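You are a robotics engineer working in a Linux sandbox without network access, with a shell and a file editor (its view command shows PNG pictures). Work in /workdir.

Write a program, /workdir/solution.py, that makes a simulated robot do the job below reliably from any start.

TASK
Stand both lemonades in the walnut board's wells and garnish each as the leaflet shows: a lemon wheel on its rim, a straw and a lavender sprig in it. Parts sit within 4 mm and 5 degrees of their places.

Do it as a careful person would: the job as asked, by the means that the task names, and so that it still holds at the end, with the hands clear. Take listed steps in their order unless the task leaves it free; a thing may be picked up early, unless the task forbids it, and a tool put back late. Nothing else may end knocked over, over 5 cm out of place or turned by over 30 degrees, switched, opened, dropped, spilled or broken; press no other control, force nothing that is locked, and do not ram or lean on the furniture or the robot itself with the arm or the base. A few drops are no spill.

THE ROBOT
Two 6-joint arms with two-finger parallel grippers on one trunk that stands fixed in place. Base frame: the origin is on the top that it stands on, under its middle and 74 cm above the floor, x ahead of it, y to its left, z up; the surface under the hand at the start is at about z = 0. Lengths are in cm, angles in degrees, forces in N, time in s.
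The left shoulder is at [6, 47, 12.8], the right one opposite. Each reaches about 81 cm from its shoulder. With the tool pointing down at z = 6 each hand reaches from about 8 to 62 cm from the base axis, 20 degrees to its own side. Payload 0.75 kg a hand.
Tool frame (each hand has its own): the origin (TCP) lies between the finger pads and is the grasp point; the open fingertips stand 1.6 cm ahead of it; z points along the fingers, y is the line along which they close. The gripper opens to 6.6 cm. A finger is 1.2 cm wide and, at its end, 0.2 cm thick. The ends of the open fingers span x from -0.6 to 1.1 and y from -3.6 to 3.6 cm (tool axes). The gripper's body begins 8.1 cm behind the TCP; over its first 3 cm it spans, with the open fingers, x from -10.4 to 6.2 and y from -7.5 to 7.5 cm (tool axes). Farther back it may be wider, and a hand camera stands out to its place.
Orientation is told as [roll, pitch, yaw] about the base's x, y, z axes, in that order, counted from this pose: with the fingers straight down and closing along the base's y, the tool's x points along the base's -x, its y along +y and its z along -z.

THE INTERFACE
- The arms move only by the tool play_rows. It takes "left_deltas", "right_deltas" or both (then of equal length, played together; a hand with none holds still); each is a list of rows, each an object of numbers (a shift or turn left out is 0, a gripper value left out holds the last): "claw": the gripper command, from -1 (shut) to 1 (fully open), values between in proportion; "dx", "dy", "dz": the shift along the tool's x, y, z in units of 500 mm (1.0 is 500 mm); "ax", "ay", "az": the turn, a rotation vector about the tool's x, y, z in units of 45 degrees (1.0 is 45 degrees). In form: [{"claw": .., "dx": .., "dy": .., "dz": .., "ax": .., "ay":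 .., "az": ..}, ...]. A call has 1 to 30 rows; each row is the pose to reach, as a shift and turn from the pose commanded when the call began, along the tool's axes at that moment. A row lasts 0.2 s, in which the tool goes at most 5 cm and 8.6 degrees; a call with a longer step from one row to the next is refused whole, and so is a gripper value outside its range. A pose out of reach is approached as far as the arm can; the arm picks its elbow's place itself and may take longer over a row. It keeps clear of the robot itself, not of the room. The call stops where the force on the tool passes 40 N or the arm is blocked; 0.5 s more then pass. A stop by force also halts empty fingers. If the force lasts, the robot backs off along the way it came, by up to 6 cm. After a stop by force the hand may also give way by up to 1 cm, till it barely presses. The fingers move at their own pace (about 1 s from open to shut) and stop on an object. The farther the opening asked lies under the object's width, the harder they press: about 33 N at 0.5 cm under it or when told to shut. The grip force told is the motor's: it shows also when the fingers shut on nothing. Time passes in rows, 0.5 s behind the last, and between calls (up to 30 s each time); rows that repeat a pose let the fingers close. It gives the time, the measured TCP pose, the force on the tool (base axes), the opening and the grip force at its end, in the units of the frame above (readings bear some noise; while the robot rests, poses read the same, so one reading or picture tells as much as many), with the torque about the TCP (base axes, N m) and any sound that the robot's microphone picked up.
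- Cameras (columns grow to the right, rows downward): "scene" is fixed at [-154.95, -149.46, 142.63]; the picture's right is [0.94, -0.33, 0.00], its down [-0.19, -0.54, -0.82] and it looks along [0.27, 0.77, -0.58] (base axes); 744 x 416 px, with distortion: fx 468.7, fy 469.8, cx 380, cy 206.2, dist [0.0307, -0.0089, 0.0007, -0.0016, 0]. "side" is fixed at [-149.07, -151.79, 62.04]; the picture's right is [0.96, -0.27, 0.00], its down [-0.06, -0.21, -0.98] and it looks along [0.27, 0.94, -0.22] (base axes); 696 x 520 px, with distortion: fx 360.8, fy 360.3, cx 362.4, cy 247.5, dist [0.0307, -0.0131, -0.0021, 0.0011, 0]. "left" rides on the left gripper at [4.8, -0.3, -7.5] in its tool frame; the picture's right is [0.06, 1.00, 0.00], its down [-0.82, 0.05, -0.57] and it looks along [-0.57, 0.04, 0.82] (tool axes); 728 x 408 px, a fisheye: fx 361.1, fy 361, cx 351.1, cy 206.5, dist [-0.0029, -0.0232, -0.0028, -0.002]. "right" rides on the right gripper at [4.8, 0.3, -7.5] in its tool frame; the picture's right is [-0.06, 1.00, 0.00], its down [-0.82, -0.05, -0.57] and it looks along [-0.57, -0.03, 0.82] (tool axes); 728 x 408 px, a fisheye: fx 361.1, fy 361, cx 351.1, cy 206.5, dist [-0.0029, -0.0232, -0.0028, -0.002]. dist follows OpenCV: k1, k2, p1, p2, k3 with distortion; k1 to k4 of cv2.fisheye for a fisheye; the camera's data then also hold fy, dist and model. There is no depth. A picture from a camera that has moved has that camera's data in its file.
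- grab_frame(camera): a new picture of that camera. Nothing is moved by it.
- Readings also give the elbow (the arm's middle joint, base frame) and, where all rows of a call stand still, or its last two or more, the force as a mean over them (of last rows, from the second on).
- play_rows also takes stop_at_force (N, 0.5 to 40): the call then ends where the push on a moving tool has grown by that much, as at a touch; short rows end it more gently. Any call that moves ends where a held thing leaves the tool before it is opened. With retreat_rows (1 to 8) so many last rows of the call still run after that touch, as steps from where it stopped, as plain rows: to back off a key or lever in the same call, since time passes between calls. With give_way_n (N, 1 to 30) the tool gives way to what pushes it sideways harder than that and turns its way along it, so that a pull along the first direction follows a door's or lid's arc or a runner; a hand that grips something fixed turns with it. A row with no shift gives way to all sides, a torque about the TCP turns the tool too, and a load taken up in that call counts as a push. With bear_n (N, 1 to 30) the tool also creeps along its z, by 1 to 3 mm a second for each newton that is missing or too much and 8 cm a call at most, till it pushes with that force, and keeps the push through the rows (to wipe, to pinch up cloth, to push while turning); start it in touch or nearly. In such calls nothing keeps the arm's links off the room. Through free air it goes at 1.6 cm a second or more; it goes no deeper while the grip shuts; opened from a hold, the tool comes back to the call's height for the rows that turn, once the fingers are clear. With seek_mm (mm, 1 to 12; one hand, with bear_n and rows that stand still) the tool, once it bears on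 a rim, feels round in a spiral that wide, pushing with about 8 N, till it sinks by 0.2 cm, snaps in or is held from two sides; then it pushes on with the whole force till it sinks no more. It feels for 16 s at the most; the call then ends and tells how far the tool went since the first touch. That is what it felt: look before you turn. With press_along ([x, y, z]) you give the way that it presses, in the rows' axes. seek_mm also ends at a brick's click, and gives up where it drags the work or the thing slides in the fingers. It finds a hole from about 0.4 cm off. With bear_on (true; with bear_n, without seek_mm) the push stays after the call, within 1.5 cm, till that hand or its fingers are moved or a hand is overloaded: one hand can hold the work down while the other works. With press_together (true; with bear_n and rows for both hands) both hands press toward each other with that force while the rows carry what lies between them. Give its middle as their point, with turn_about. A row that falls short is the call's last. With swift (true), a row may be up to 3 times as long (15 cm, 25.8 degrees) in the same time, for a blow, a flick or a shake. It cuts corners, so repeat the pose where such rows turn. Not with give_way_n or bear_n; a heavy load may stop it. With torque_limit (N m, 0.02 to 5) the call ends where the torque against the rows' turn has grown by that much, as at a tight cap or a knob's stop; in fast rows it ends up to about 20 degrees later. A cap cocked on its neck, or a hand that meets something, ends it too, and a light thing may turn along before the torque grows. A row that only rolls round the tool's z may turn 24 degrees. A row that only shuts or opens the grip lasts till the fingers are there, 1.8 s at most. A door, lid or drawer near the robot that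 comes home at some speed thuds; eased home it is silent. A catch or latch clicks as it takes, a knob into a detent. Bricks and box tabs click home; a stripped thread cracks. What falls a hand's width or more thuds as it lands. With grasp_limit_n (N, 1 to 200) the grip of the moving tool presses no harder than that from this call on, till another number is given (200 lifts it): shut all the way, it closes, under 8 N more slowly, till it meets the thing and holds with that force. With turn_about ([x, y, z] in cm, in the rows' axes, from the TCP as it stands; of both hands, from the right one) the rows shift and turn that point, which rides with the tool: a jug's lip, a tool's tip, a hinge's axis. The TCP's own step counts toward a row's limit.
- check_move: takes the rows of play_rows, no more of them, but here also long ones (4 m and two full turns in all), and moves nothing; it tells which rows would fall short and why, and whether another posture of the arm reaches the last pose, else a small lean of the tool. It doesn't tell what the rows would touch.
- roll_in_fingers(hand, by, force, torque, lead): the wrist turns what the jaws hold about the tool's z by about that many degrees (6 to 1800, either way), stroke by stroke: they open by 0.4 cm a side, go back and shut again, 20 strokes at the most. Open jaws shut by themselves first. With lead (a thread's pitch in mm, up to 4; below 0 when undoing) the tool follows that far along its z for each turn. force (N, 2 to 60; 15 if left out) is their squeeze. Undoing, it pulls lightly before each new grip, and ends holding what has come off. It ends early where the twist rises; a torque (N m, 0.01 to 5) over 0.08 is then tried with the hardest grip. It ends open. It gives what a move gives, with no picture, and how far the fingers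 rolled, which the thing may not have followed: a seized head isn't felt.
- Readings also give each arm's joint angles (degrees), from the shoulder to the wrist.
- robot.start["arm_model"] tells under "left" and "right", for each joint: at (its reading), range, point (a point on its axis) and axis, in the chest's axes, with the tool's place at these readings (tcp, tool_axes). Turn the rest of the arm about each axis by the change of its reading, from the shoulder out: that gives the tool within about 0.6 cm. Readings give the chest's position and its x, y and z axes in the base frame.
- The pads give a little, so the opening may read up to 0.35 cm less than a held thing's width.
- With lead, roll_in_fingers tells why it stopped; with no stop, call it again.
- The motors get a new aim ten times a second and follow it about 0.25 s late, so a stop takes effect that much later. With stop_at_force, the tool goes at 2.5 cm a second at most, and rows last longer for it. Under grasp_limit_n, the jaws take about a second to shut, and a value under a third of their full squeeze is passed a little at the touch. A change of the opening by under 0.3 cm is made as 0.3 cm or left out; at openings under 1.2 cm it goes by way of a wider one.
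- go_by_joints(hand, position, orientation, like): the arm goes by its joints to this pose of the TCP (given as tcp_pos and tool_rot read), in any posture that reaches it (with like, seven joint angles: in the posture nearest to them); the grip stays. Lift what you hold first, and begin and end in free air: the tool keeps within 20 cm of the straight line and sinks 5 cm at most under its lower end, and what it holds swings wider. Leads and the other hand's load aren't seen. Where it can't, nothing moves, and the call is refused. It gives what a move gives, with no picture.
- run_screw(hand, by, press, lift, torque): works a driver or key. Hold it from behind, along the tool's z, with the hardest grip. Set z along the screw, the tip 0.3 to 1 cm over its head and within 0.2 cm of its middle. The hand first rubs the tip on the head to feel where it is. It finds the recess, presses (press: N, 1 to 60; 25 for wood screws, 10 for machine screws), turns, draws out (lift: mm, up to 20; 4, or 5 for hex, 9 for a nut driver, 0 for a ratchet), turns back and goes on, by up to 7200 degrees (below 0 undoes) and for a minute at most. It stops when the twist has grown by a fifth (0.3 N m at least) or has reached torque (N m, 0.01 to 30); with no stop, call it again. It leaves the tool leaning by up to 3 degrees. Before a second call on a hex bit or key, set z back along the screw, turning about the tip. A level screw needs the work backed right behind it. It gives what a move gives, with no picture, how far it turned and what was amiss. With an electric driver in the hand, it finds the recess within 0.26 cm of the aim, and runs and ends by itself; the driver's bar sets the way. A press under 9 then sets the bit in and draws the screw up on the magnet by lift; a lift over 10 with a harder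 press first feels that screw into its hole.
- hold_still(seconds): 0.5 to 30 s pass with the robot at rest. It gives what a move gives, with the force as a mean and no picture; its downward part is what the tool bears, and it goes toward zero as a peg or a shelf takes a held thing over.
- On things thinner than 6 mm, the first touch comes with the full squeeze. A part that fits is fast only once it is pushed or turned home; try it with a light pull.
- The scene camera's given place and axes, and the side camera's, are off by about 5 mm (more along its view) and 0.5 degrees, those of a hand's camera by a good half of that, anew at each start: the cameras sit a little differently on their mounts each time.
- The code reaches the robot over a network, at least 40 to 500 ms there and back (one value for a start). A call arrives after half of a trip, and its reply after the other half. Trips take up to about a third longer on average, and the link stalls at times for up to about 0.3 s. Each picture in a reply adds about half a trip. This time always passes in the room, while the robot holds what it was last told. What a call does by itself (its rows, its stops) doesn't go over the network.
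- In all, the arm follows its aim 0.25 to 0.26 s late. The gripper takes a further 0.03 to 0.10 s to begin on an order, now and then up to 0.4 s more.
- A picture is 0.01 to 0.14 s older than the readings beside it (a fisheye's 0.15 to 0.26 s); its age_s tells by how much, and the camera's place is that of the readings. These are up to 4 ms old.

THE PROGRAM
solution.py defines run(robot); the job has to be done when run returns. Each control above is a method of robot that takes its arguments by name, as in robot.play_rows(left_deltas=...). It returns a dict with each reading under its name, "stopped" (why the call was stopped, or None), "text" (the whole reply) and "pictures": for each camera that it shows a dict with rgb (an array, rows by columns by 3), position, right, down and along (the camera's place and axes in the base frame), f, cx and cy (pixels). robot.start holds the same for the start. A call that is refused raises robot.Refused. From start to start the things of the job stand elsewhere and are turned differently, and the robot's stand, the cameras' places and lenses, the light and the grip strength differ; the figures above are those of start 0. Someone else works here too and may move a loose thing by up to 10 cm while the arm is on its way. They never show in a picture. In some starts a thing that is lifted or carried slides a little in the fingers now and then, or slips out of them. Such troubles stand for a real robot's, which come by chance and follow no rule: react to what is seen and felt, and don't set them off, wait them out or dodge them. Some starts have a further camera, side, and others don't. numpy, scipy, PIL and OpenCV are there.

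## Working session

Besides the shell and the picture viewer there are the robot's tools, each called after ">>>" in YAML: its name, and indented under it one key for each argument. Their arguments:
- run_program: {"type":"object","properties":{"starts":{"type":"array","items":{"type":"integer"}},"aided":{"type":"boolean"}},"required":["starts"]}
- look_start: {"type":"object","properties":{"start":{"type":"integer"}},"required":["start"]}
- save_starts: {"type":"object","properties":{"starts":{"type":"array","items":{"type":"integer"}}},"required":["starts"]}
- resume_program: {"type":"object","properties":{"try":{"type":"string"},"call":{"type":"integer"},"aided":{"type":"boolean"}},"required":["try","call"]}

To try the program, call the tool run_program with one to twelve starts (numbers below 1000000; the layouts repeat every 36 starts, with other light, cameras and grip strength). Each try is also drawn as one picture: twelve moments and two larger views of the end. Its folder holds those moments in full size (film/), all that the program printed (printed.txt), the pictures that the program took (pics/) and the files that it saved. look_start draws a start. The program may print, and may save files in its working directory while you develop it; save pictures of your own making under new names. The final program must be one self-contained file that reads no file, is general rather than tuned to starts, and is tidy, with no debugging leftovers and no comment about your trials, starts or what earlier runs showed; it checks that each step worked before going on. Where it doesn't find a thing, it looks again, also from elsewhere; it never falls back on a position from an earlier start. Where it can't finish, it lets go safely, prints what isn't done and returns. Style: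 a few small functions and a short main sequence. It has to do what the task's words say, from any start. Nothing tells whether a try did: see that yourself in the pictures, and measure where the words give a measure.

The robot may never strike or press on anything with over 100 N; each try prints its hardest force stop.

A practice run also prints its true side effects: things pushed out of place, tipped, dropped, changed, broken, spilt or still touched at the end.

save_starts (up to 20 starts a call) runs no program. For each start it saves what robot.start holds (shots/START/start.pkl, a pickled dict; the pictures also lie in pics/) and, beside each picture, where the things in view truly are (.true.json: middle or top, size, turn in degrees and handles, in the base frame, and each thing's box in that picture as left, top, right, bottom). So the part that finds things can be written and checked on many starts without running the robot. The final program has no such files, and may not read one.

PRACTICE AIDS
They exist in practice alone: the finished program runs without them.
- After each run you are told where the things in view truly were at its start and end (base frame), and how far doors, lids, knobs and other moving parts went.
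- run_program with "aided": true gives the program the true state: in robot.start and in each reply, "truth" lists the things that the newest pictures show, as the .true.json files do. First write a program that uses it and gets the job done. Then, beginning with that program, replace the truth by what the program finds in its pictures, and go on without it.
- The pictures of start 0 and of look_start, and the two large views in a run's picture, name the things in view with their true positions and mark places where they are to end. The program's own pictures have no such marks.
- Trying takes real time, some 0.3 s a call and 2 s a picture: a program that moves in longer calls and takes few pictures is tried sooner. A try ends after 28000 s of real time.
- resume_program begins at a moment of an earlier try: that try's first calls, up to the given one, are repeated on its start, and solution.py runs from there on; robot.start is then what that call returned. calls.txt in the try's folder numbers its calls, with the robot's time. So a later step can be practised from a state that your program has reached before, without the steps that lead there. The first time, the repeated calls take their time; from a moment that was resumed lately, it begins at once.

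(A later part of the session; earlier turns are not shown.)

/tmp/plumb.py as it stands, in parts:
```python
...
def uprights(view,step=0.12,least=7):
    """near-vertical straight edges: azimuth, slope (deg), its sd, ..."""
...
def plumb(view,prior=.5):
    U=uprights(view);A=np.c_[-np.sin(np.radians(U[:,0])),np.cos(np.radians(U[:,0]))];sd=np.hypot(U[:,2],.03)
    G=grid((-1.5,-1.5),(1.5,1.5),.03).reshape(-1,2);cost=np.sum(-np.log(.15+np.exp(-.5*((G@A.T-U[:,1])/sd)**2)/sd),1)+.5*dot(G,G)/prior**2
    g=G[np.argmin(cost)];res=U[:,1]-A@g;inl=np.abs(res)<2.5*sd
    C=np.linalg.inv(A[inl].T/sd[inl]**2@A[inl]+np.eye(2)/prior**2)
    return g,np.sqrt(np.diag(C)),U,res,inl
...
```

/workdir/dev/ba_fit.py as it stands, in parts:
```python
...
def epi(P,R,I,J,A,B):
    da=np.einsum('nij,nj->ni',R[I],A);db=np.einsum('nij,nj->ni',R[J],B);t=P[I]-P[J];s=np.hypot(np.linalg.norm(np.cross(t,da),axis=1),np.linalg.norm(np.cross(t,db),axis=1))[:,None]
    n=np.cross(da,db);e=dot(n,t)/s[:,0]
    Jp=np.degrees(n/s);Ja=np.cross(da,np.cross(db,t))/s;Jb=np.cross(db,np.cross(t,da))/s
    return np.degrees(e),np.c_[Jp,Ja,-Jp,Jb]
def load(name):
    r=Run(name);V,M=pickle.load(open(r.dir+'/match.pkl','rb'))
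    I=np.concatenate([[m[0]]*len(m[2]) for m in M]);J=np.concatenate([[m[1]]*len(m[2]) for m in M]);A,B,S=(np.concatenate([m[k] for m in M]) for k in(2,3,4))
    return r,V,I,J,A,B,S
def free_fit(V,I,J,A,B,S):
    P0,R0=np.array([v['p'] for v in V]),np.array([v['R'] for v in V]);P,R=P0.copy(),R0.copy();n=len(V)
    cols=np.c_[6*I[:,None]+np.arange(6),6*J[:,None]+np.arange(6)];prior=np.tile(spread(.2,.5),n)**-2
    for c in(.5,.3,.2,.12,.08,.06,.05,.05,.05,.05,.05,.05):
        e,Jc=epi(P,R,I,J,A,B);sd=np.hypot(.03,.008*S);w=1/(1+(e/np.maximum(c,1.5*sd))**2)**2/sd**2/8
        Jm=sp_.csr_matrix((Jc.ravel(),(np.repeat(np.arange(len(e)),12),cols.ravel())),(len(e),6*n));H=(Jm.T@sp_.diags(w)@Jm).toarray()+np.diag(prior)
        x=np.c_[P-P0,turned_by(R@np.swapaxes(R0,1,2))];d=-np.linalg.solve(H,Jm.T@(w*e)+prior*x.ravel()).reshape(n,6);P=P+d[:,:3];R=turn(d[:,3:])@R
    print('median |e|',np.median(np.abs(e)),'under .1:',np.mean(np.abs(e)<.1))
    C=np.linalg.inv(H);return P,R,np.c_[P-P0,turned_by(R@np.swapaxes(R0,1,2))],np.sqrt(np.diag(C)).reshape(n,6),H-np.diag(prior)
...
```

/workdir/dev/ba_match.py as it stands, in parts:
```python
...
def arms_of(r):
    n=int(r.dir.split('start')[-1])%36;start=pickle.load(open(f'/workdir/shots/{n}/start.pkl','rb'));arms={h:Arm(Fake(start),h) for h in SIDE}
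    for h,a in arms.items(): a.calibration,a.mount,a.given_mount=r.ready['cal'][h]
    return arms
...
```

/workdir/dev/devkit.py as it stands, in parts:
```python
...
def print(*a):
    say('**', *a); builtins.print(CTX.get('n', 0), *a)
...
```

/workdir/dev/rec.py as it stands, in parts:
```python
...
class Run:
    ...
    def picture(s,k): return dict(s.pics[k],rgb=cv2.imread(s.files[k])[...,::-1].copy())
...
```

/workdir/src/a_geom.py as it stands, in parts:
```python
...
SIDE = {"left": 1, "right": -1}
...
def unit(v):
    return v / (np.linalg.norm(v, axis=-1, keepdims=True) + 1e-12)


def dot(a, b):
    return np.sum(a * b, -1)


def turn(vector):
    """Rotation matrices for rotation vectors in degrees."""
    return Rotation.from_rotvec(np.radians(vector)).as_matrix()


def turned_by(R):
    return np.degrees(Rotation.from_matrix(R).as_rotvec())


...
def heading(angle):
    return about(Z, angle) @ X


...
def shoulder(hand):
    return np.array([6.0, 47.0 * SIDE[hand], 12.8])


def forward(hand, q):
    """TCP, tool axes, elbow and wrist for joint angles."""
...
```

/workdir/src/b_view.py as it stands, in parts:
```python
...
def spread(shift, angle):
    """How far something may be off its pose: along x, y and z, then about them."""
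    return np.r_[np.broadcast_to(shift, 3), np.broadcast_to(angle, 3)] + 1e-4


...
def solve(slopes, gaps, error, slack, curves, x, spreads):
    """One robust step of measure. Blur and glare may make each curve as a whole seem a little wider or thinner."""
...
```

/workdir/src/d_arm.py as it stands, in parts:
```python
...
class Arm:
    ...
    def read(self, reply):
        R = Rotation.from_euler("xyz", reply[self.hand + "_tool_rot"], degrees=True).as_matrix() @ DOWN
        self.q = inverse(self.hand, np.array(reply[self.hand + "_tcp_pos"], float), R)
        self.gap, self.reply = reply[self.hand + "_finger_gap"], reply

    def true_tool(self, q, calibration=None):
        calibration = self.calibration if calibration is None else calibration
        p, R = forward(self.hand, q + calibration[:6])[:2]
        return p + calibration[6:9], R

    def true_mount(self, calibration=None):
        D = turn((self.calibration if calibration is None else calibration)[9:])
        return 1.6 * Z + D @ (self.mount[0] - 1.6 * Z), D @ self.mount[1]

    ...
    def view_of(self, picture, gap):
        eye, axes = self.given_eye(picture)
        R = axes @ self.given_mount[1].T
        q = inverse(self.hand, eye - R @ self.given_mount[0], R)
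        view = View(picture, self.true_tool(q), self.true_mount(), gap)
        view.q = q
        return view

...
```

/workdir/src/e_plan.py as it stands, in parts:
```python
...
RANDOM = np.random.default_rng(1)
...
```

```bash
cd /workdir && cat > /tmp/d.py <<'E'
exec(open('/workdir/dev/ba_match.py').read().split("if __name__")[0])
r=Run(sys.argv[1]);V,M=pickle.load(open(r.dir+'/match.pkl','rb'));P,R,x,sd,H=pickle.load(open(r.dir+'/free.pkl','rb'));arms=arms_of(r)
def cam(a,q):
    (p,Rr),(e,ax)=a.true_tool(q),a.true_mount();return p+Rr@e,Rr@ax
def height(a,q,load):
    p,Rr,el,wr=forward(a.hand,q+a.calibration[:6]);return (.5*el[2]+.5*wr[2]+.8*(p-12*Rr[:,2]+1*Rr[:,0])[2])*(load==0)+load*p[2]
terms={};prev={}
for i,v in enumerate(V):
    a=arms[v['hand']];q=v['q'];p,Rr=cam(a,q)
    Jq=np.array([np.r_[cam(a,q+d)[0]-p,turned_by(cam(a,q+d)[1]@Rr.T)]*100 for d in np.eye(6)*.01]).T
    tq=np.array([-(height(a,q+d,0)-height(a,q,0))*100*57.3 for d in np.eye(6)*.01]);tl=np.array([-(height(a,q+d,1)-height(a,q,1))*100*57.3 for d in np.eye(6)*.01])*(5<v['gap']<6)
    _,T,el,wr=forward(a.hand,q);dq=np.tanh((q-prev.get(a.hand,q))/1.);prev[a.hand]=q
    I3=np.eye(3);O=0*I3
    D=dict(off=Jq,shift=np.r_[I3,O],camturn=np.r_[O,Rr],camshift=np.r_[Rr,O],load=(Jq*tl/20)[:,1:5],
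      basetilt=np.array([np.r_[np.radians(np.cross(u,p-shoulder(a.hand))),u] for u in I3[:2]]).T,
      sag=(Jq*tq/[1,40,25,8,8,1])[:,1:],gsign=(Jq*np.tanh(tq/.5))[:,1:],lastdir=Jq*dq,scale=Jq*(q-[50,0,80,0,80,0])/60,
      link=np.r_[np.c_[unit(el-shoulder(a.hand)),unit(wr-el)],np.zeros((3,2))],harm=np.c_[Jq*np.sin(np.radians(q)),Jq*np.cos(np.radians(q))],harm2=np.c_[Jq*np.sin(2*np.radians(q)),Jq*np.cos(2*np.radians(q))],time=Jq*(v['call']/1300-.5))
    for k,m in D.items():
        t=terms.setdefault(k,np.zeros((len(V),6,2,m.shape[1])));t[i,:,int(a.hand=='right')]=m
def fit(names,show=()):
    A=np.concatenate([terms[k].reshape(6*len(V),-1) for k in names],1);y=x.ravel();k=np.linalg.solve(A.T@H@A+np.eye(A.shape[1])/1.**2,A.T@H@y);res=y-A@k
    rr=res.reshape(-1,6);good=sd[:,3:].max(1)<.08;s=f'chi2 {res@H@res:7.0f} n {A.shape[1]} '
    for h in SIDE: m=good&np.array([v['hand']==h for v in V]);s+=f' {h} {rr[m].std(0)}'
    print(names[-1],s);c=0
    for n in names:
        w=terms[n].shape[3]*2
        if n in show: print('    ',n,k[c:c+w//2],k[c+w//2:c+w])
        c+=w
    return rr
print('chi2',x.ravel()@H@x.ravel());base=['off','shift','camturn','camshift','load'];fit(base,base)
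for k in terms:
    if k not in base: fit(base+[k],[k])
fit(list(terms),list(terms))
E
python3 /tmp/d.py 015_start0
```

```text
chi2 118426.48657593763
load chi2   23853 n 38  left [0.35 0.44 0.07 0.06 0.09 0.07] right [0.35 0.34 0.08 0.05 0.09 0.09]
     off [ 2.57 -0.38  0.33  0.02 -0.02  0.19] [-1.71 -0.19  0.22  0.09 -0.18  0.18]
     shift [ 1.83  0.04 -0.22] [-1.83 -0.04  0.22]
     camturn [ 0.15  0.14 -0.12] [ 0.01 -0.02  0.2 ]
     camshift [-0.18  0.13  0.08] [0.   0.   0.08]
     load [-0.    0.04  0.52 -0.26] [0. 0. 0. 0.]
basetilt chi2   18822 n 42  left [0.55 0.8  0.78 0.06 0.09 0.05] right [0.67 0.67 0.85 0.06 0.08 0.08]
     basetilt [-3.02 -2.5 ] [-3.76 -3.04]
sag chi2   20526 n 48  left [0.24 0.29 0.07 0.06 0.09 0.06] right [0.25 0.21 0.08 0.07 0.08 0.07]
     sag [ 0.02 -0.11  0.04  0.07 -0.03] [ 0.15 -0.09  0.07 -0.06 -0.08]
gsign chi2   21677 n 48  left [0.47 0.61 0.07 0.06 0.1  0.06] right [0.53 0.54 0.08 0.06 0.1  0.07]
     gsign [-0.14  0.16  0.01  0.01 -0.03] [-0.06  0.08  0.02 -0.06 -0.05]
lastdir chi2   23017 n 50  left [0.33 0.42 0.07 0.06 0.1  0.06] right [0.33 0.33 0.08 0.06 0.09 0.08]
     lastdir [ 0.01 -0.    0.    0.    0.01 -0.  ] [-0.01 -0.    0.01 -0.01  0.01 -0.03]
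scale chi2   18673 n 50  left [0.1  0.09 0.07 0.06 0.1  0.06] right [0.09 0.04 0.07 0.07 0.09 0.07]
     scale [ 0.01  0.02 -0.01  0.    0.08 -0.01] [-0.08  0.2   0.06 -0.08 -0.05 -0.  ]
link chi2   21493 n 42  left [0.58 0.54 0.18 0.06 0.09 0.06] right [0.52 0.52 0.15 0.05 0.1  0.07]
     link [-0.75 -0.73] [-0.81 -0.56]
harm chi2   14893 n 62  left [0.1  0.12 0.07 0.07 0.1  0.06] right [0.17 0.15 0.07 0.06 0.09 0.06]
     harm [ 0.06  0.05 -0.03  0.    0.01 -0.   -0.03  0.    0.02  0.01 -0.08 -0.01] [-0.05  0.03 -0.34 -0.09  0.05  0.03  0.05  0.88  0.02  0.05  0.07  0.01]
harm2 chi2   15509 n 62  left [0.08 0.06 0.08 0.07 0.1  0.06] right [0.12 0.09 0.07 0.06 0.09 0.07]
     harm2 [-0.01  0.02  0.02 -0.   -0.03 -0.   -0.02  0.01  0.01  0.   -0.03 -0.01] [ 0.04 -0.02  0.02 -0.06  0.02  0.02  0.06  0.24  0.1   0.02  0.01  0.02]
time chi2   22647 n 50  left [0.33 0.43 0.07 0.06 0.1  0.07] right [0.34 0.34 0.07 0.06 0.09 0.09]
     time [-0.02 -0.   -0.03  0.03  0.04 -0.02] [-0.01 -0.09  0.22  0.05 -0.08 -0.09]
time chi2    7286 n 150  left [0.3  0.27 0.7  0.06 0.1  0.05] right [0.31 0.24 0.72 0.05 0.07 0.06]
     off [-0.22  0.01  0.17 -0.13  0.82  0.18] [ 0.84 -1.9   0.27 -0.21 -2.08  0.15]
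     shift [-0.38 -0.46 -1.89] [0.38 0.46 1.89]
     camturn [ 0.06  0.09 -0.15] [0.06 0.01 0.19]
     camshift [-0.13  0.16 -0.  ] [ 0.02  0.13 -0.03]
     load [ 0.    0.02  0.16 -0.19] [0. 0. 0. 0.]
     basetilt [-1.85 -2.68] [-2.46 -3.2 ]
     sag [ 0.18 -0.12 -0.1   0.    0.02] [-0.33  0.16 -0.16  0.05 -0.08]
     gsign [-0.13  0.17  0.01  0.   -0.05] [-1.9   0.27 -0.01 -0.02  0.02]
     lastdir [0.01 0.   0.   0.01 0.   0.  ] [-0.   -0.    0.    0.    0.01 -0.01]
     scale [-0.3  -0.57  0.87  1.1  -0.79 -0.02] [-0.08  0.94  2.27  1.05  0.03  0.03]
     link [-0.2 -0.2] [-0.37 -0.2 ]
     harm [ 0.12  0.59 -0.02 -1.58 -0.85 -0.01 -0.36 -0.8   1.18  0.2  -1.45 -0.01] [-0.08 -0.54 -1.13 -1.55  2.57 -0.   -0.14  5.17  3.16  0.32  0.94  0.01]
     harm2 [ 0.05 -0.17 -0.16  0.26  0.34  0.01  0.02  0.21  0.01 -0.07 -0.2  -0.01] [ 0.06  0.1  -0.53  0.19 -0.46  0.02 -0.02 -1.36 -0.31 -0.05  0.59  0.  ]
     time [-0.02 -0.06  0.05  0.02 -0.01 -0.04] [-0.04 -0.08  0.18  0.04 -0.14 -0.16]
```

```bash
cd /workdir && cat > /tmp/e.py <<'E'
exec(open('/workdir/dev/ba_fit.py').read().split("if __name__")[0]);exec(open('/tmp/plumb.py').read().split("\n",1)[1].split("if __name__")[0])
r,V,I,J,A,B,S=load(sys.argv[1]);P,R,x,sd,H=pickle.load(open(r.dir+'/free.pkl','rb'));arms=arms_of(r)
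f=r.dir+'/up.pkl'
if not os.path.exists(f): pickle.dump([uprights(arms[v['hand']].view_of(r.picture(v['k']),v['gap'])) for v in V],open(f,'wb'))
U=pickle.load(open(f,'rb'));K=np.concatenate([[i]*len(u) for i,u in enumerate(U)]).astype(int);U=np.vstack(U);print(len(U),'segments; sd quartiles',np.percentile(U[:,2],[25,50,75]))
side=heading(U[:,0]+90);R0=np.array([v['R'] for v in V]);P0=np.array([v['p'] for v in V]);Q=np.array([v['q'] for v in V]);right=np.array([v['hand']=='right' for v in V]);loaded=np.array([5<v['gap']<6 for v in V])
def lean(R):
    up=np.degrees(np.einsum('nij,nkj->nik',R0,R)[:,:,2]);return U[:,1]-dot(up[K],side)
def gauge_(R,m):
    e=lean(R)[m];g=np.zeros(3);s=np.hypot(U[m,2],.05)
    for c in(.5,.3,.2,0,0,0):
        w=1/(1+((e-side[m]@g)/np.maximum(1.5*s,c))**2)**2/s**2;g=np.linalg.lstsq(side[m]*np.sqrt(w)[:,None],e*np.sqrt(w),rcond=None)[0]
    return g[:2],np.mean(np.abs(e-side[m]@g)<2*s).round(2)
good=sd[:,3:].max(1)<.1
for nm,m in(('all',good[K]),('left',(good&~right)[K]),('right',(good&right)[K]),('early',(good&(np.arange(len(V))<40))[K]),('above',good[K]&(U[:,4]>-.5))): print('free fit: true up is at',nm,*gauge_(R,m))
def model(c):
    p,Rr=P0.copy(),R0.copy()
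    for k,a in enumerate(arms.values()):
        m=right==k;(t,T),(e,ax)=a.true_tool(Q[m],c[k]),a.true_mount(c[k]);p[m]=t+T@e;Rr[m]=T@ax
    return p,Rr
c0=np.array([a.calibration for a in arms.values()]);print(c0)
g=gauge_(R,good[K])[0];Rt=turn(np.array([g[1],-g[0],0]))@R
def score(nm,c):
    d=turned_by(model(c)[1]@np.swapaxes(Rt,1,2));print(f'{nm:22}',*(f'{h} mean {d[m,:2].mean(0)} std {d[m,:2].std(0)}' for h,m in(('L',good&~right&~loaded),('R',good&right))))
score('as run',c0)
for upto in(24,60,144):
  for use in('up','sift','both'):
    mk=(K<upto)&~loaded[K];ms=np.flatnonzero((I<upto)&~loaded[I]&~loaded[J]);ms=RANDOM.permutation(ms)[:6000];c=c0.copy()
    def res(z,w):
        p,Rr=model(z.reshape(2,12));o=[(z-c0.ravel())/np.tile(spread(.5,.5).tolist()+[.1]*3+[.2]*3,2)]
        if use!='sift': e=lean(Rr)[mk]/np.hypot(U[mk,2],w);o.append(e/np.sqrt(1+e*e/2))
        if use!='up': e=epi(p,Rr,I[ms],J[ms],A[ms],B[ms])[0]/np.hypot(w,.008*S[ms]);o.append(.4*e/np.sqrt(1+e*e/2))
        return np.concatenate(o)
    for w in(.25,.08): c=least_squares(res,c.ravel(),args=(w,),max_nfev=10).x.reshape(2,12)
    score(f'{use} {upto} {mk.sum()} {len(ms)}',c)
print(c)
E
time python3 /tmp/e.py 015_start0
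```

```text
Traceback (most recent call last):
  File "/tmp/e.py", line 1, in <module>
    exec(open('/workdir/dev/ba_fit.py').read().split("if __name__")[0]);exec(open('/tmp/plumb.py').read().split("\n",1)[1].split("if __name__")[0])
    ~~~~^^^^^^^^^^^^^^^^^^^^^^^^^^^^^^^^^^^^^^^^^^^^^^^^^^^^^^^^^^^^^^^
  File "<string>", line 1
    exec(open('/workdir/dev/ba_match.py').read().split("
                                                       ^
SyntaxError: unterminated string literal (detected at line 1)

real	0m0.029s
user	0m0.029s
sys	0m0.000s
```

```bash
cd /workdir && sed -i '1s/.*/_s=lambda f:open(f).read().rsplit("\\nif __name__",1)[0];exec(_s("\/workdir\/dev\/ba_fit.py"));exec(_s("\/tmp\/plumb.py"))/' /tmp/e.py && time python3 /tmp/e.py 015_start0
```

```text
2882 segments; sd quartiles [0.12 0.19 0.33]
free fit: true up is at all [0.21 0.04] 0.45
free fit: true up is at left [0.09 0.02] 0.48
free fit: true up is at right [ 0.41 -0.04] 0.47
free fit: true up is at early [ 0.18 -0.26] 0.39
free fit: true up is at above [0.22 0.06] 0.62
[[ 0.65  0.75 -0.59 -2.93  1.72 -1.85  0.05 -0.24  0.06  0.01 -0.02  0.01]
 [ 2.02  1.02 -0.28 -7.19  0.58 -2.77 -0.05  0.24  0.05  0.1  -0.05 -0.01]]
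as run                 L mean [-0.18  0.05] std [0.14 0.14] R mean [-0.04  0.29] std [0.17 0.15]
up 24 142 2939         L mean [-0.33 -0.12] std [0.16 0.11] R mean [-0.13 -0.69] std [0.34 0.28]
sift 24 142 2939       L mean [-0.05  0.26] std [0.13 0.19] R mean [0.14 0.63] std [0.18 0.13]
both 24 142 2939       L mean [-0.15  0.14] std [0.13 0.14] R mean [0.4  0.42] std [0.18 0.1 ]
up 60 481 4919         L mean [0.14 0.05] std [0.2  0.15] R mean [-0.14 -0.24] std [0.24 0.21]
sift 60 481 4919       L mean [-0.23  0.31] std [0.08 0.16] R mean [0.17 0.54] std [0.12 0.1 ]
both 60 481 4919       L mean [-0.25  0.18] std [0.08 0.14] R mean [0.31 0.41] std [0.12 0.1 ]
up 144 1450 6000       L mean [-0.27 -0.09] std [0.19 0.13] R mean [-0.12 -0.23] std [0.24 0.21]
sift 144 1450 6000     L mean [-0.46  0.25] std [0.09 0.15] R mean [0.23 0.55] std [0.06 0.09]
both 144 1450 6000     L mean [-0.35  0.2 ] std [0.1  0.14] R mean [0.29 0.36] std [0.09 0.09]
[[ 1.21  0.17 -0.1  -2.97  1.72 -1.62  0.05 -0.07  0.    0.17 -0.02 -0.03]
 [ 2.79  0.66 -0.12 -7.17  0.44 -2.54 -0.05  0.07  0.12  0.05 -0.1   0.03]]
real	1m49.699s
user	1m45.769s
sys	0m11.991s
```

```bash
cd /workdir && sed -n 1,60p old/dev/truefit.py | cut -c1-220; cat old/dev/errmodel.py | cut -c1-200 | head -44; python3 - <<'E'
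import pickle
d=pickle.load(open('/workdir/runs/015_start0/rec.pkl','rb'))
for t in d['pics'][151]['truth']: print(t)
E
```

```text
"""Dev only: recover the true camera pose of a picture from the truth."""
from viz import *
from scipy.optimize import least_squares
from scipy.ndimage import map_coordinates, gaussian_filter, gaussian_filter1d
def outline(L,W,r,step=0.6):
    P=[];N=[]
    for k,(sx,sy) in enumerate(((1,1),(-1,1),(-1,-1),(1,-1))):
        a=(np.arange(5)+.5)/5*np.pi/2+k*np.pi/2
        n=np.c_[np.cos(a),np.sin(a)];P.append([sx*(L/2-r),sy*(W/2-r)]+r*n);N.append(n)
    for s in(-1,1):
        t=np.arange(-L/2+r+step/2,L/2-r,step);P.append(np.c_[t,0*t+s*W/2]);N.append(np.c_[0*t,0*t+s])
        t=np.arange(-W/2+r+step/2,W/2-r,step);P.append(np.c_[0*t+s*L/2,t]);N.append(np.c_[0*t+s,0*t])
    P=np.vstack(P);N=np.vstack(N);z=np.zeros((len(P),1))
    return np.c_[P,z],np.c_[N,z]
def prism(cam,c,R,P,N,h0,h1):
    P=P@R.T+c;N=N@R.T;up=R[:,2]
    facing=np.sum((cam.p-P)*N,1)>0
    top=(cam.p-c)@up>0
    return P+np.where(facing==top,h0,h1)[:,None]*up,N,np.cross(up,N)
G=dict(r=2.2,rim=2.8,rimz=14.95,wd=5.5,wr=3.15,L=25,W=12)
def model(cam,truth,G=G):
    out=[]
    for t in truth:
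        c=np.array(t['centre'],float);R=rot(Z,t['yaw']);n=t['name'];c0=np.r_[c[:2],0]
        a=np.arange(48)[:,None]*np.pi/24;ring=np.cos(a)*X+np.sin(a)*Y
        if 'board' in n:
            out.append(('wood',)+prism(cam,c0,R,*outline(G['L'],G['W'],G['r']),0,1.7))
            for s in(-1,1):
                P=c0+R@[s*G['wd'],0,1.7]+ring*G['wr']
                k=np.sum((cam.p-P)*ring,1)<-6
                out.append(('well',P[k],ring[k],np.cross(Z,ring[k])))
        if 'holder' in n: out.append(('wood',)+prism(cam,c0,R,*outline(11,5.5,.8),0,5))
        if 'glass' in n: out.append(('dark',c0+ring*G['rim']+Z*G['rimz'],ring,np.cross(Z,ring)))
        if 'wheel' in n: out.append(('yellow',)+prism(cam,c,R@rot(X,90),ring*2.5,ring,-.35,.35))
        if n=='copper straw':
            P=c0+Z*np.linspace(6,20,20)[:,None];v=np.cross(Z,P-cam.p);v/=np.linalg.norm(v,axis=1)[:,None]
            for s in(-1,1): out.append(('wood',P+s*.4*v,s*v,np.tile(Z,(20,1))))
    return [o for o in out if len(o[1])]
def channels(rgb):
    f=rgb.astype(np.float32)+4
    l=f.mean(2);m=(l>np.percentile(l,60))&(f.max(2)<250)
    w=np.median(f[m]/l[m][:,None],0) if m.sum()>100 else np.ones(3)
    g=f/w
    return dict(lum=np.log(l),blue=g[...,2]/255,warm=(g[...,0]-g[...,2])/(g[...,0]+g[...,2]+20),yel=(g[...,1]-g[...,2])/(g[...,1]+g[...,2]+20))
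def samp(im,uv): return map_coordinates(im,[uv[...,1],uv[...,0]],order=1,mode='nearest')
def normals(cam,P,N,T):
    u=cam.px(P);t=cam.px(P+.02*T)-u;n=np.c_[t[:,1],-t[:,0]];n/=np.linalg.norm(n,axis=1)[:,None]+1e-12
    return u,n*np.sign(np.sum(n*(cam.px(P+.02*N)-u),1))[:,None]
def response(ch,kind,uv,n):
    S=lambda k,d:samp(ch[k],uv+d*n)
    if kind=='wood':
        ok=(np.maximum(S('warm',-2),S('warm',-4))-S('warm',3)>.04)&(S('blue',3)>.25)
        return np.clip(S('blue',.7)-S('blue',-.7),0,1)*ok*4
    if kind=='yellow':
        return np.clip(S('yel',-.8)-S('yel',.8),0,1)*(S('yel',-2)>.2)*3
    if kind=='well':
        return np.clip(S('lum',.7)-S('lum',-.7),0,1)*(S('warm',2)>.08)*(S('warm',-5)>.08)*2
    if kind=='dark':
        return np.clip(np.minimum(S('lum',2.5),S('lum',-2.5))-S('lum',0),0,1.5)
def inside(uv): return (uv[...,0]>4)&(uv[...,0]<723)&(uv[...,1]>4)&(uv[...,1]<403)
from truefit import *
import glob,sys
np.set_printoptions(precision=2,suppress=True,linewidth=200)
def joints(h,p,R): return ik(h,p,R)
def axes(h,q):
    s=SIDE[h];p,R,el,wr=fk(h,q);A=rot(Z,-s*q[0]);F=A@rot(Y,q[1]+q[3]);sh=np.array([6,47*s,12.8])
    ax=np.array([-s*Z,A@Y,A@Y,-s*F@Z,F@rot(Z,-s*q[4])@Y,-s*R[:,2]]);pt=np.array([sh,sh,el,wr,wr,wr])
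    # gravity torques (kg cm)
    ms=[(0.8,(sh+el)/2+(el-sh)*.2,2),(0.35,el+(wr-el)*.35,3),(0.45,el+(wr-el)*.8,4),(0.8,wr+R[:,2]*9,6)]
    tq=np.array([sum(m*np.cross(c-pt[i],-Z)@ax[i] for m,c,n in ms if i<n) for i in range(6)])
    return ax,pt,tq
def basis(h,rd,which):
    p=np.array(rd[h+'_tcp_pos']);R=tool_R(rd[h+'_tool_rot']);q=np.array(rd[h+'_joint angles'])
    ax,pt,tq=axes(h,q);J=np.c_[ax,np.radians(np.cross(ax,p-pt))]
    B=[];S=[]
    if 'off' in which: B+=list(J);S+=[3]*6
    if 'tr' in which: B+=list(np.c_[np.zeros((3,3)),np.eye(3)]);S+=[3]*3
    if 'rot' in which: B+=list(np.c_[np.eye(3),np.zeros((3,3))]);S+=[4]*3
    if 'mount' in which: B+=list(np.c_[np.zeros((3,3)),R.T])+list(np.c_[R.T,np.zeros((3,3))]);S+=[.3]*3+[.4]*3
    if 'trot' in which: B+=list(np.c_[R.T,np.zeros((3,3))]);S+=[3]*3
    if 'sag' in which: B+=[J[i]*tq[i]/20 for i in(1,2,3,4)];S+=[2]*4
    if 'sagrot' in which: B+=[np.r_[ax[i],0,0,0]*tq[i]/20 for i in(1,2,3,4)];S+=[2]*4
    if 'lin' in which: B+=[J[i]*(q[[0,1,3,4,5,6]][i]-[55,-10,90,0,100,0][i])/60 for i in range(6)];S+=[1]*6
    return np.array(B).T,np.array(S)
def load(dirs):
    D=[]
    for d in dirs:
        F=pickle.load(open(d+'/fits.pkl','rb'))
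        for h in SIDE: D.append((d,h,[f for f in F if f[0]==h and f[4][3:].max()<.2 and f[5]['good']>120 and f[5]['good']>.8*f[5]['n']]))
    return D
def test(D,which,show=False):
    E=[]
    for d,h,F in D:
        Bs=[basis(h,f[1],which) for f in F];S=Bs[0][1];W=np.array([1/.3]*3+[1/.15]*3)
        def solve(idx):
            A=np.vstack([Bs[i][0]*W[:,None] for i in idx]+[np.diag(1/S)]);b=np.concatenate([F[i][3]*W for i in idx]+[0*S])
            return np.linalg.lstsq(A,b,rcond=None)[0]
        for i in range(len(F)): E.append(F[i][3]-Bs[i][0]@solve([j for j in range(len(F)) if j!=i]))
        if show: print(d[-8:],h[0],len(F),solve(range(len(F))))
    E=np.array(E);print(which,'LOO rms',np.sqrt((E**2).mean(0)),'med',np.median(abs(E),0)*1.48)
if __name__=='__main__':
    D=load(sorted(glob.glob('../runs/00[45]_*')))
    for d,h,F in D: print(d[-8:],h[0],len(F),np.mean([f[3] for f in F],0),np.std([f[3] for f in F],0))
    for w in(['rot','tr'],['rot','tr','mount'],['off'],['off','tr'],['off','tr','mount'],['off','tr','mount','sag'],['rot','tr','mount','sag'],['rot','tr','mount','off'],['rot','tr','mount','off','sag
{'name': 'walnut serving board', 'centre': [20.2, -0.5, 0.9], 'size': [25.0, 12.0, 1.7], 'yaw': -94.0, 'tilt': 0, 'foot_top_z': [0.0, 1.7]}
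{'name': 'slim lemonade glass', 'centre': [19.6, -6.5, 8.3], 'size': [5.8, 5.8, 15.0], 'yaw': -112.0, 'tilt': 0, 'foot_top_z': [0.8, 15.8]}
{'name': 'slit lemon wheel', 'centre': [20.8, 8.2, 15.4], 'size': [5.0, 0.7, 4.9], 'yaw': -94.0, 'tilt': 2, 'foot_top_z': [12.9, 18.0]}
{'name': 'copper straw', 'centre': [20.3, -6.1, 12.0], 'size': [0.8, 0.8, 20.0], 'yaw': -65.0, 'tilt': 0, 'foot_top_z': [2.0, 22.0]}
{'name': 'cut lavender sprig', 'centre': [18.7, -6.0, 28.5], 'size': [1.2, 1.2, 23.0], 'yaw': -94.0, 'tilt': 1, 'foot_top_z': [16.9, 40.0]}
{'name': 'slim lemonade glass', 'centre': [20.6, 5.5, 8.3], 'size': [5.8, 5.8, 15.0], 'yaw': -109.0, 'tilt': 0, 'foot_top_z': [0.8, 15.8]}
{'name': 'slit lemon wheel', 'centre': [19.5, -9.3, 15.4], 'size': [5.0, 0.7, 4.9], 'yaw': -94.0, 'tilt': 2, 'foot_top_z': [12.9, 18.0]}
{'name': 'copper straw', 'centre': [21.5, 4.8, 12.0], 'size': [0.8, 0.8, 20.0], 'yaw': -62.0, 'tilt': 0, 'foot_top_z': [2.0, 22.0]}
{'name': 'cut lavender sprig', 'centre': [35.3, 28.8, 11.2], 'size': [1.2, 1.2, 23.0], 'yaw': -112.0, 'tilt': 24, 'foot_top_z': [0.3, 22.1]}
{'name': 'steel garnish dish', 'centre': [8.2, -26.2, 1.8], 'size': [12.0, 7.0, 3.6], 'yaw': -122.0, 'tilt': 0, 'foot_top_z': [0.0, 3.6]}
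{'name': 'bamboo straw holder', 'centre': [25.7, -25.4, 2.5], 'size': [11.0, 5.5, 5.0], 'yaw': -79.0, 'tilt': 0, 'foot_top_z': [0.0, 5.0]}
{'name': 'leaflet', 'centre': [42.7, -6.6, 13.3], 'size': [42.0, 19.3, 26.5], 'yaw': -89.0, 'tilt': 0, 'foot_top_z': [0.0, 26.5]}
{'name': 'white bud vase', 'centre': [27.1, 22.0, 3.5], 'size': [5.0, 5.0, 7.0], 'yaw': -90.0, 'tilt': 0, 'foot_top_z': [0.0, 7.0]}
```

```bash
cd /workdir && cat > dev/ba_lens.py <<'E'
_s=lambda f:open(f).read().rsplit("\nif __name__",1)[0];exec(_s("/workdir/dev/ba_fit.py"))
def relens(D,k):
    th=np.arctan2(np.hypot(D[:,0],D[:,1]),D[:,2]);m=unit(D[:,:2])*th[:,None];r2=(th*th)[:,None]
    m=m*(1+k[:,:2]+k[:,4:5]*r2+k[:,5:6]*r2*r2)+k[:,2:4]+k[:,6:7]*m[:,::-1];th=np.linalg.norm(m,axis=1,keepdims=True)
    return np.c_[unit(m)*np.sin(th),np.cos(th)]
def lens_fit(V,I,J,A,B,S,lens_sd=.02,pose=spread(1,2)):
    P0,R0=np.array([v['p'] for v in V]),np.array([v['R'] for v in V]);P,R=P0.copy(),R0.copy();n=len(V);h=np.array([v['hand']=='right' for v in V])*1;k=np.zeros((2,7))
    cols=np.c_[6*I[:,None]+np.arange(6),6*J[:,None]+np.arange(6),np.tile(6*n+np.arange(14),(len(I),1))];prior=np.r_[np.tile(pose,n),[lens_sd]*14]**-2
    for c in(.5,.3,.2,.12,.08,.06,.05,.05,.05,.05,.05,.05,.05,.05):
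        f=lambda k:epi(P,R,I,J,relens(A,k[h[I]]),relens(B,k[h[J]]));e,Jc=f(k)
        Jc=np.c_[Jc,np.array([(f(k+d.reshape(2,7))[0]-e)/1e-5 for d in np.eye(14)*1e-5]).T]
        sd=np.hypot(.03,.008*S);w=1/(1+(e/np.maximum(c,1.5*sd))**2)**2/sd**2/8
        Jm=sp_.csr_matrix((Jc.ravel(),(np.repeat(np.arange(len(e)),26),cols.ravel())),(len(e),6*n+14));H=(Jm.T@sp_.diags(w)@Jm).toarray()+np.diag(prior)
        x=np.c_[P-P0,turned_by(R@np.swapaxes(R0,1,2))];d=-np.linalg.solve(H,Jm.T@(w*e)+prior*np.r_[x.ravel(),k.ravel()]);k=k+d[-14:].reshape(2,7);d=d[:-14].reshape(n,6);P=P+d[:,:3];R=turn(d[:,3:])@R
    print('median |e|',np.median(np.abs(e)),'under .1:',np.mean(np.abs(e)<.1),'cross',np.mean(h[I]!=h[J]),np.median(np.abs(e[h[I]!=h[J]])))
    sd=np.sqrt(np.diag(np.linalg.inv(H)));print('lens (permille: fx fy cx cy k1 k2 skew)\n',1000*k,'\n',1000*sd[-14:].reshape(2,7))
    return P,R,x,k,sd[:-14].reshape(n,6)
if __name__=='__main__':
    r,V,I,J,A,B,S=load(sys.argv[1])
    for ls in(1e-6,.02):
        P,R,x,k,sd=lens_fit(V,I,J,A,B,S,ls)
        for h in SIDE:
            m=np.array([v['hand']==h for v in V])&(sd[:,3:].max(1)<.25);print(h,m.sum(),'mean',np.median(x[m],0),'std',x[m].std(0),'sd',np.median(sd[m],0))
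    pickle.dump((P,R,x,k,sd),open(r.dir+'/lens.pkl','wb'))
E
time python3 dev/ba_lens.py 015_start0
```

```text
median |e| 0.028343113886102278 under .1: 0.8445639258555133 cross 0.10601235741444867 0.029946101727224814
lens (permille: fx fy cx cy k1 k2 skew)
 [[-0.  0. -0. -0. -0. -0. -0.]
 [ 0. -0. -0. -0.  0.  0.  0.]] 
 [[0. 0. 0. 0. 0. 0. 0.]
 [0. 0. 0. 0. 0. 0. 0.]]
left 122 mean [ 0.05 -0.52  0.03  0.09  0.29 -0.05] std [0.54 0.41 0.33 0.17 0.19 0.11] sd [0.08 0.09 0.08 0.12 0.12 0.11]
right 112 mean [-0.18  0.55  0.12 -0.04 -0.21  0.21] std [0.44 0.52 0.33 0.2  0.19 0.15] sd [0.09 0.1  0.09 0.12 0.12 0.11]
median |e| 0.028212730963682563 under .1: 0.8451996197718631 cross 0.10601235741444867 0.029720799659708336
lens (permille: fx fy cx cy k1 k2 skew)
 [[-6.37 -5.59 -1.56 -1.58  0.71  0.31  0.25]
 [-4.47 -4.8   0.23 -0.73  0.42  0.59 -0.13]] 
 [[0.63 0.65 0.76 0.8  0.62 0.56 0.09]
 [0.71 0.69 0.86 0.93 0.91 0.8  0.12]]
left 121 mean [ 0.05 -0.48  0.02  0.03  0.25 -0.01] std [0.53 0.44 0.34 0.18 0.19 0.17] sd [0.08 0.09 0.08 0.12 0.13 0.12]
right 111 mean [-0.17  0.57  0.1   0.03 -0.2   0.16] std [0.44 0.58 0.35 0.21 0.18 0.17] sd [0.09 0.1  0.09 0.12 0.14 0.12]/workdir/dev/ba_lens.py:16: RuntimeWarning: invalid value encountered in sqrt
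  sd=np.sqrt(np.diag(np.linalg.inv(H)));print('lens (permille: fx fy cx cy k1 k2 skew)\n',1000*k,'\n',1000*sd[-14:].reshape(2,7))

real	0m49.943s
user	0m48.668s
sys	0m1.344s
```

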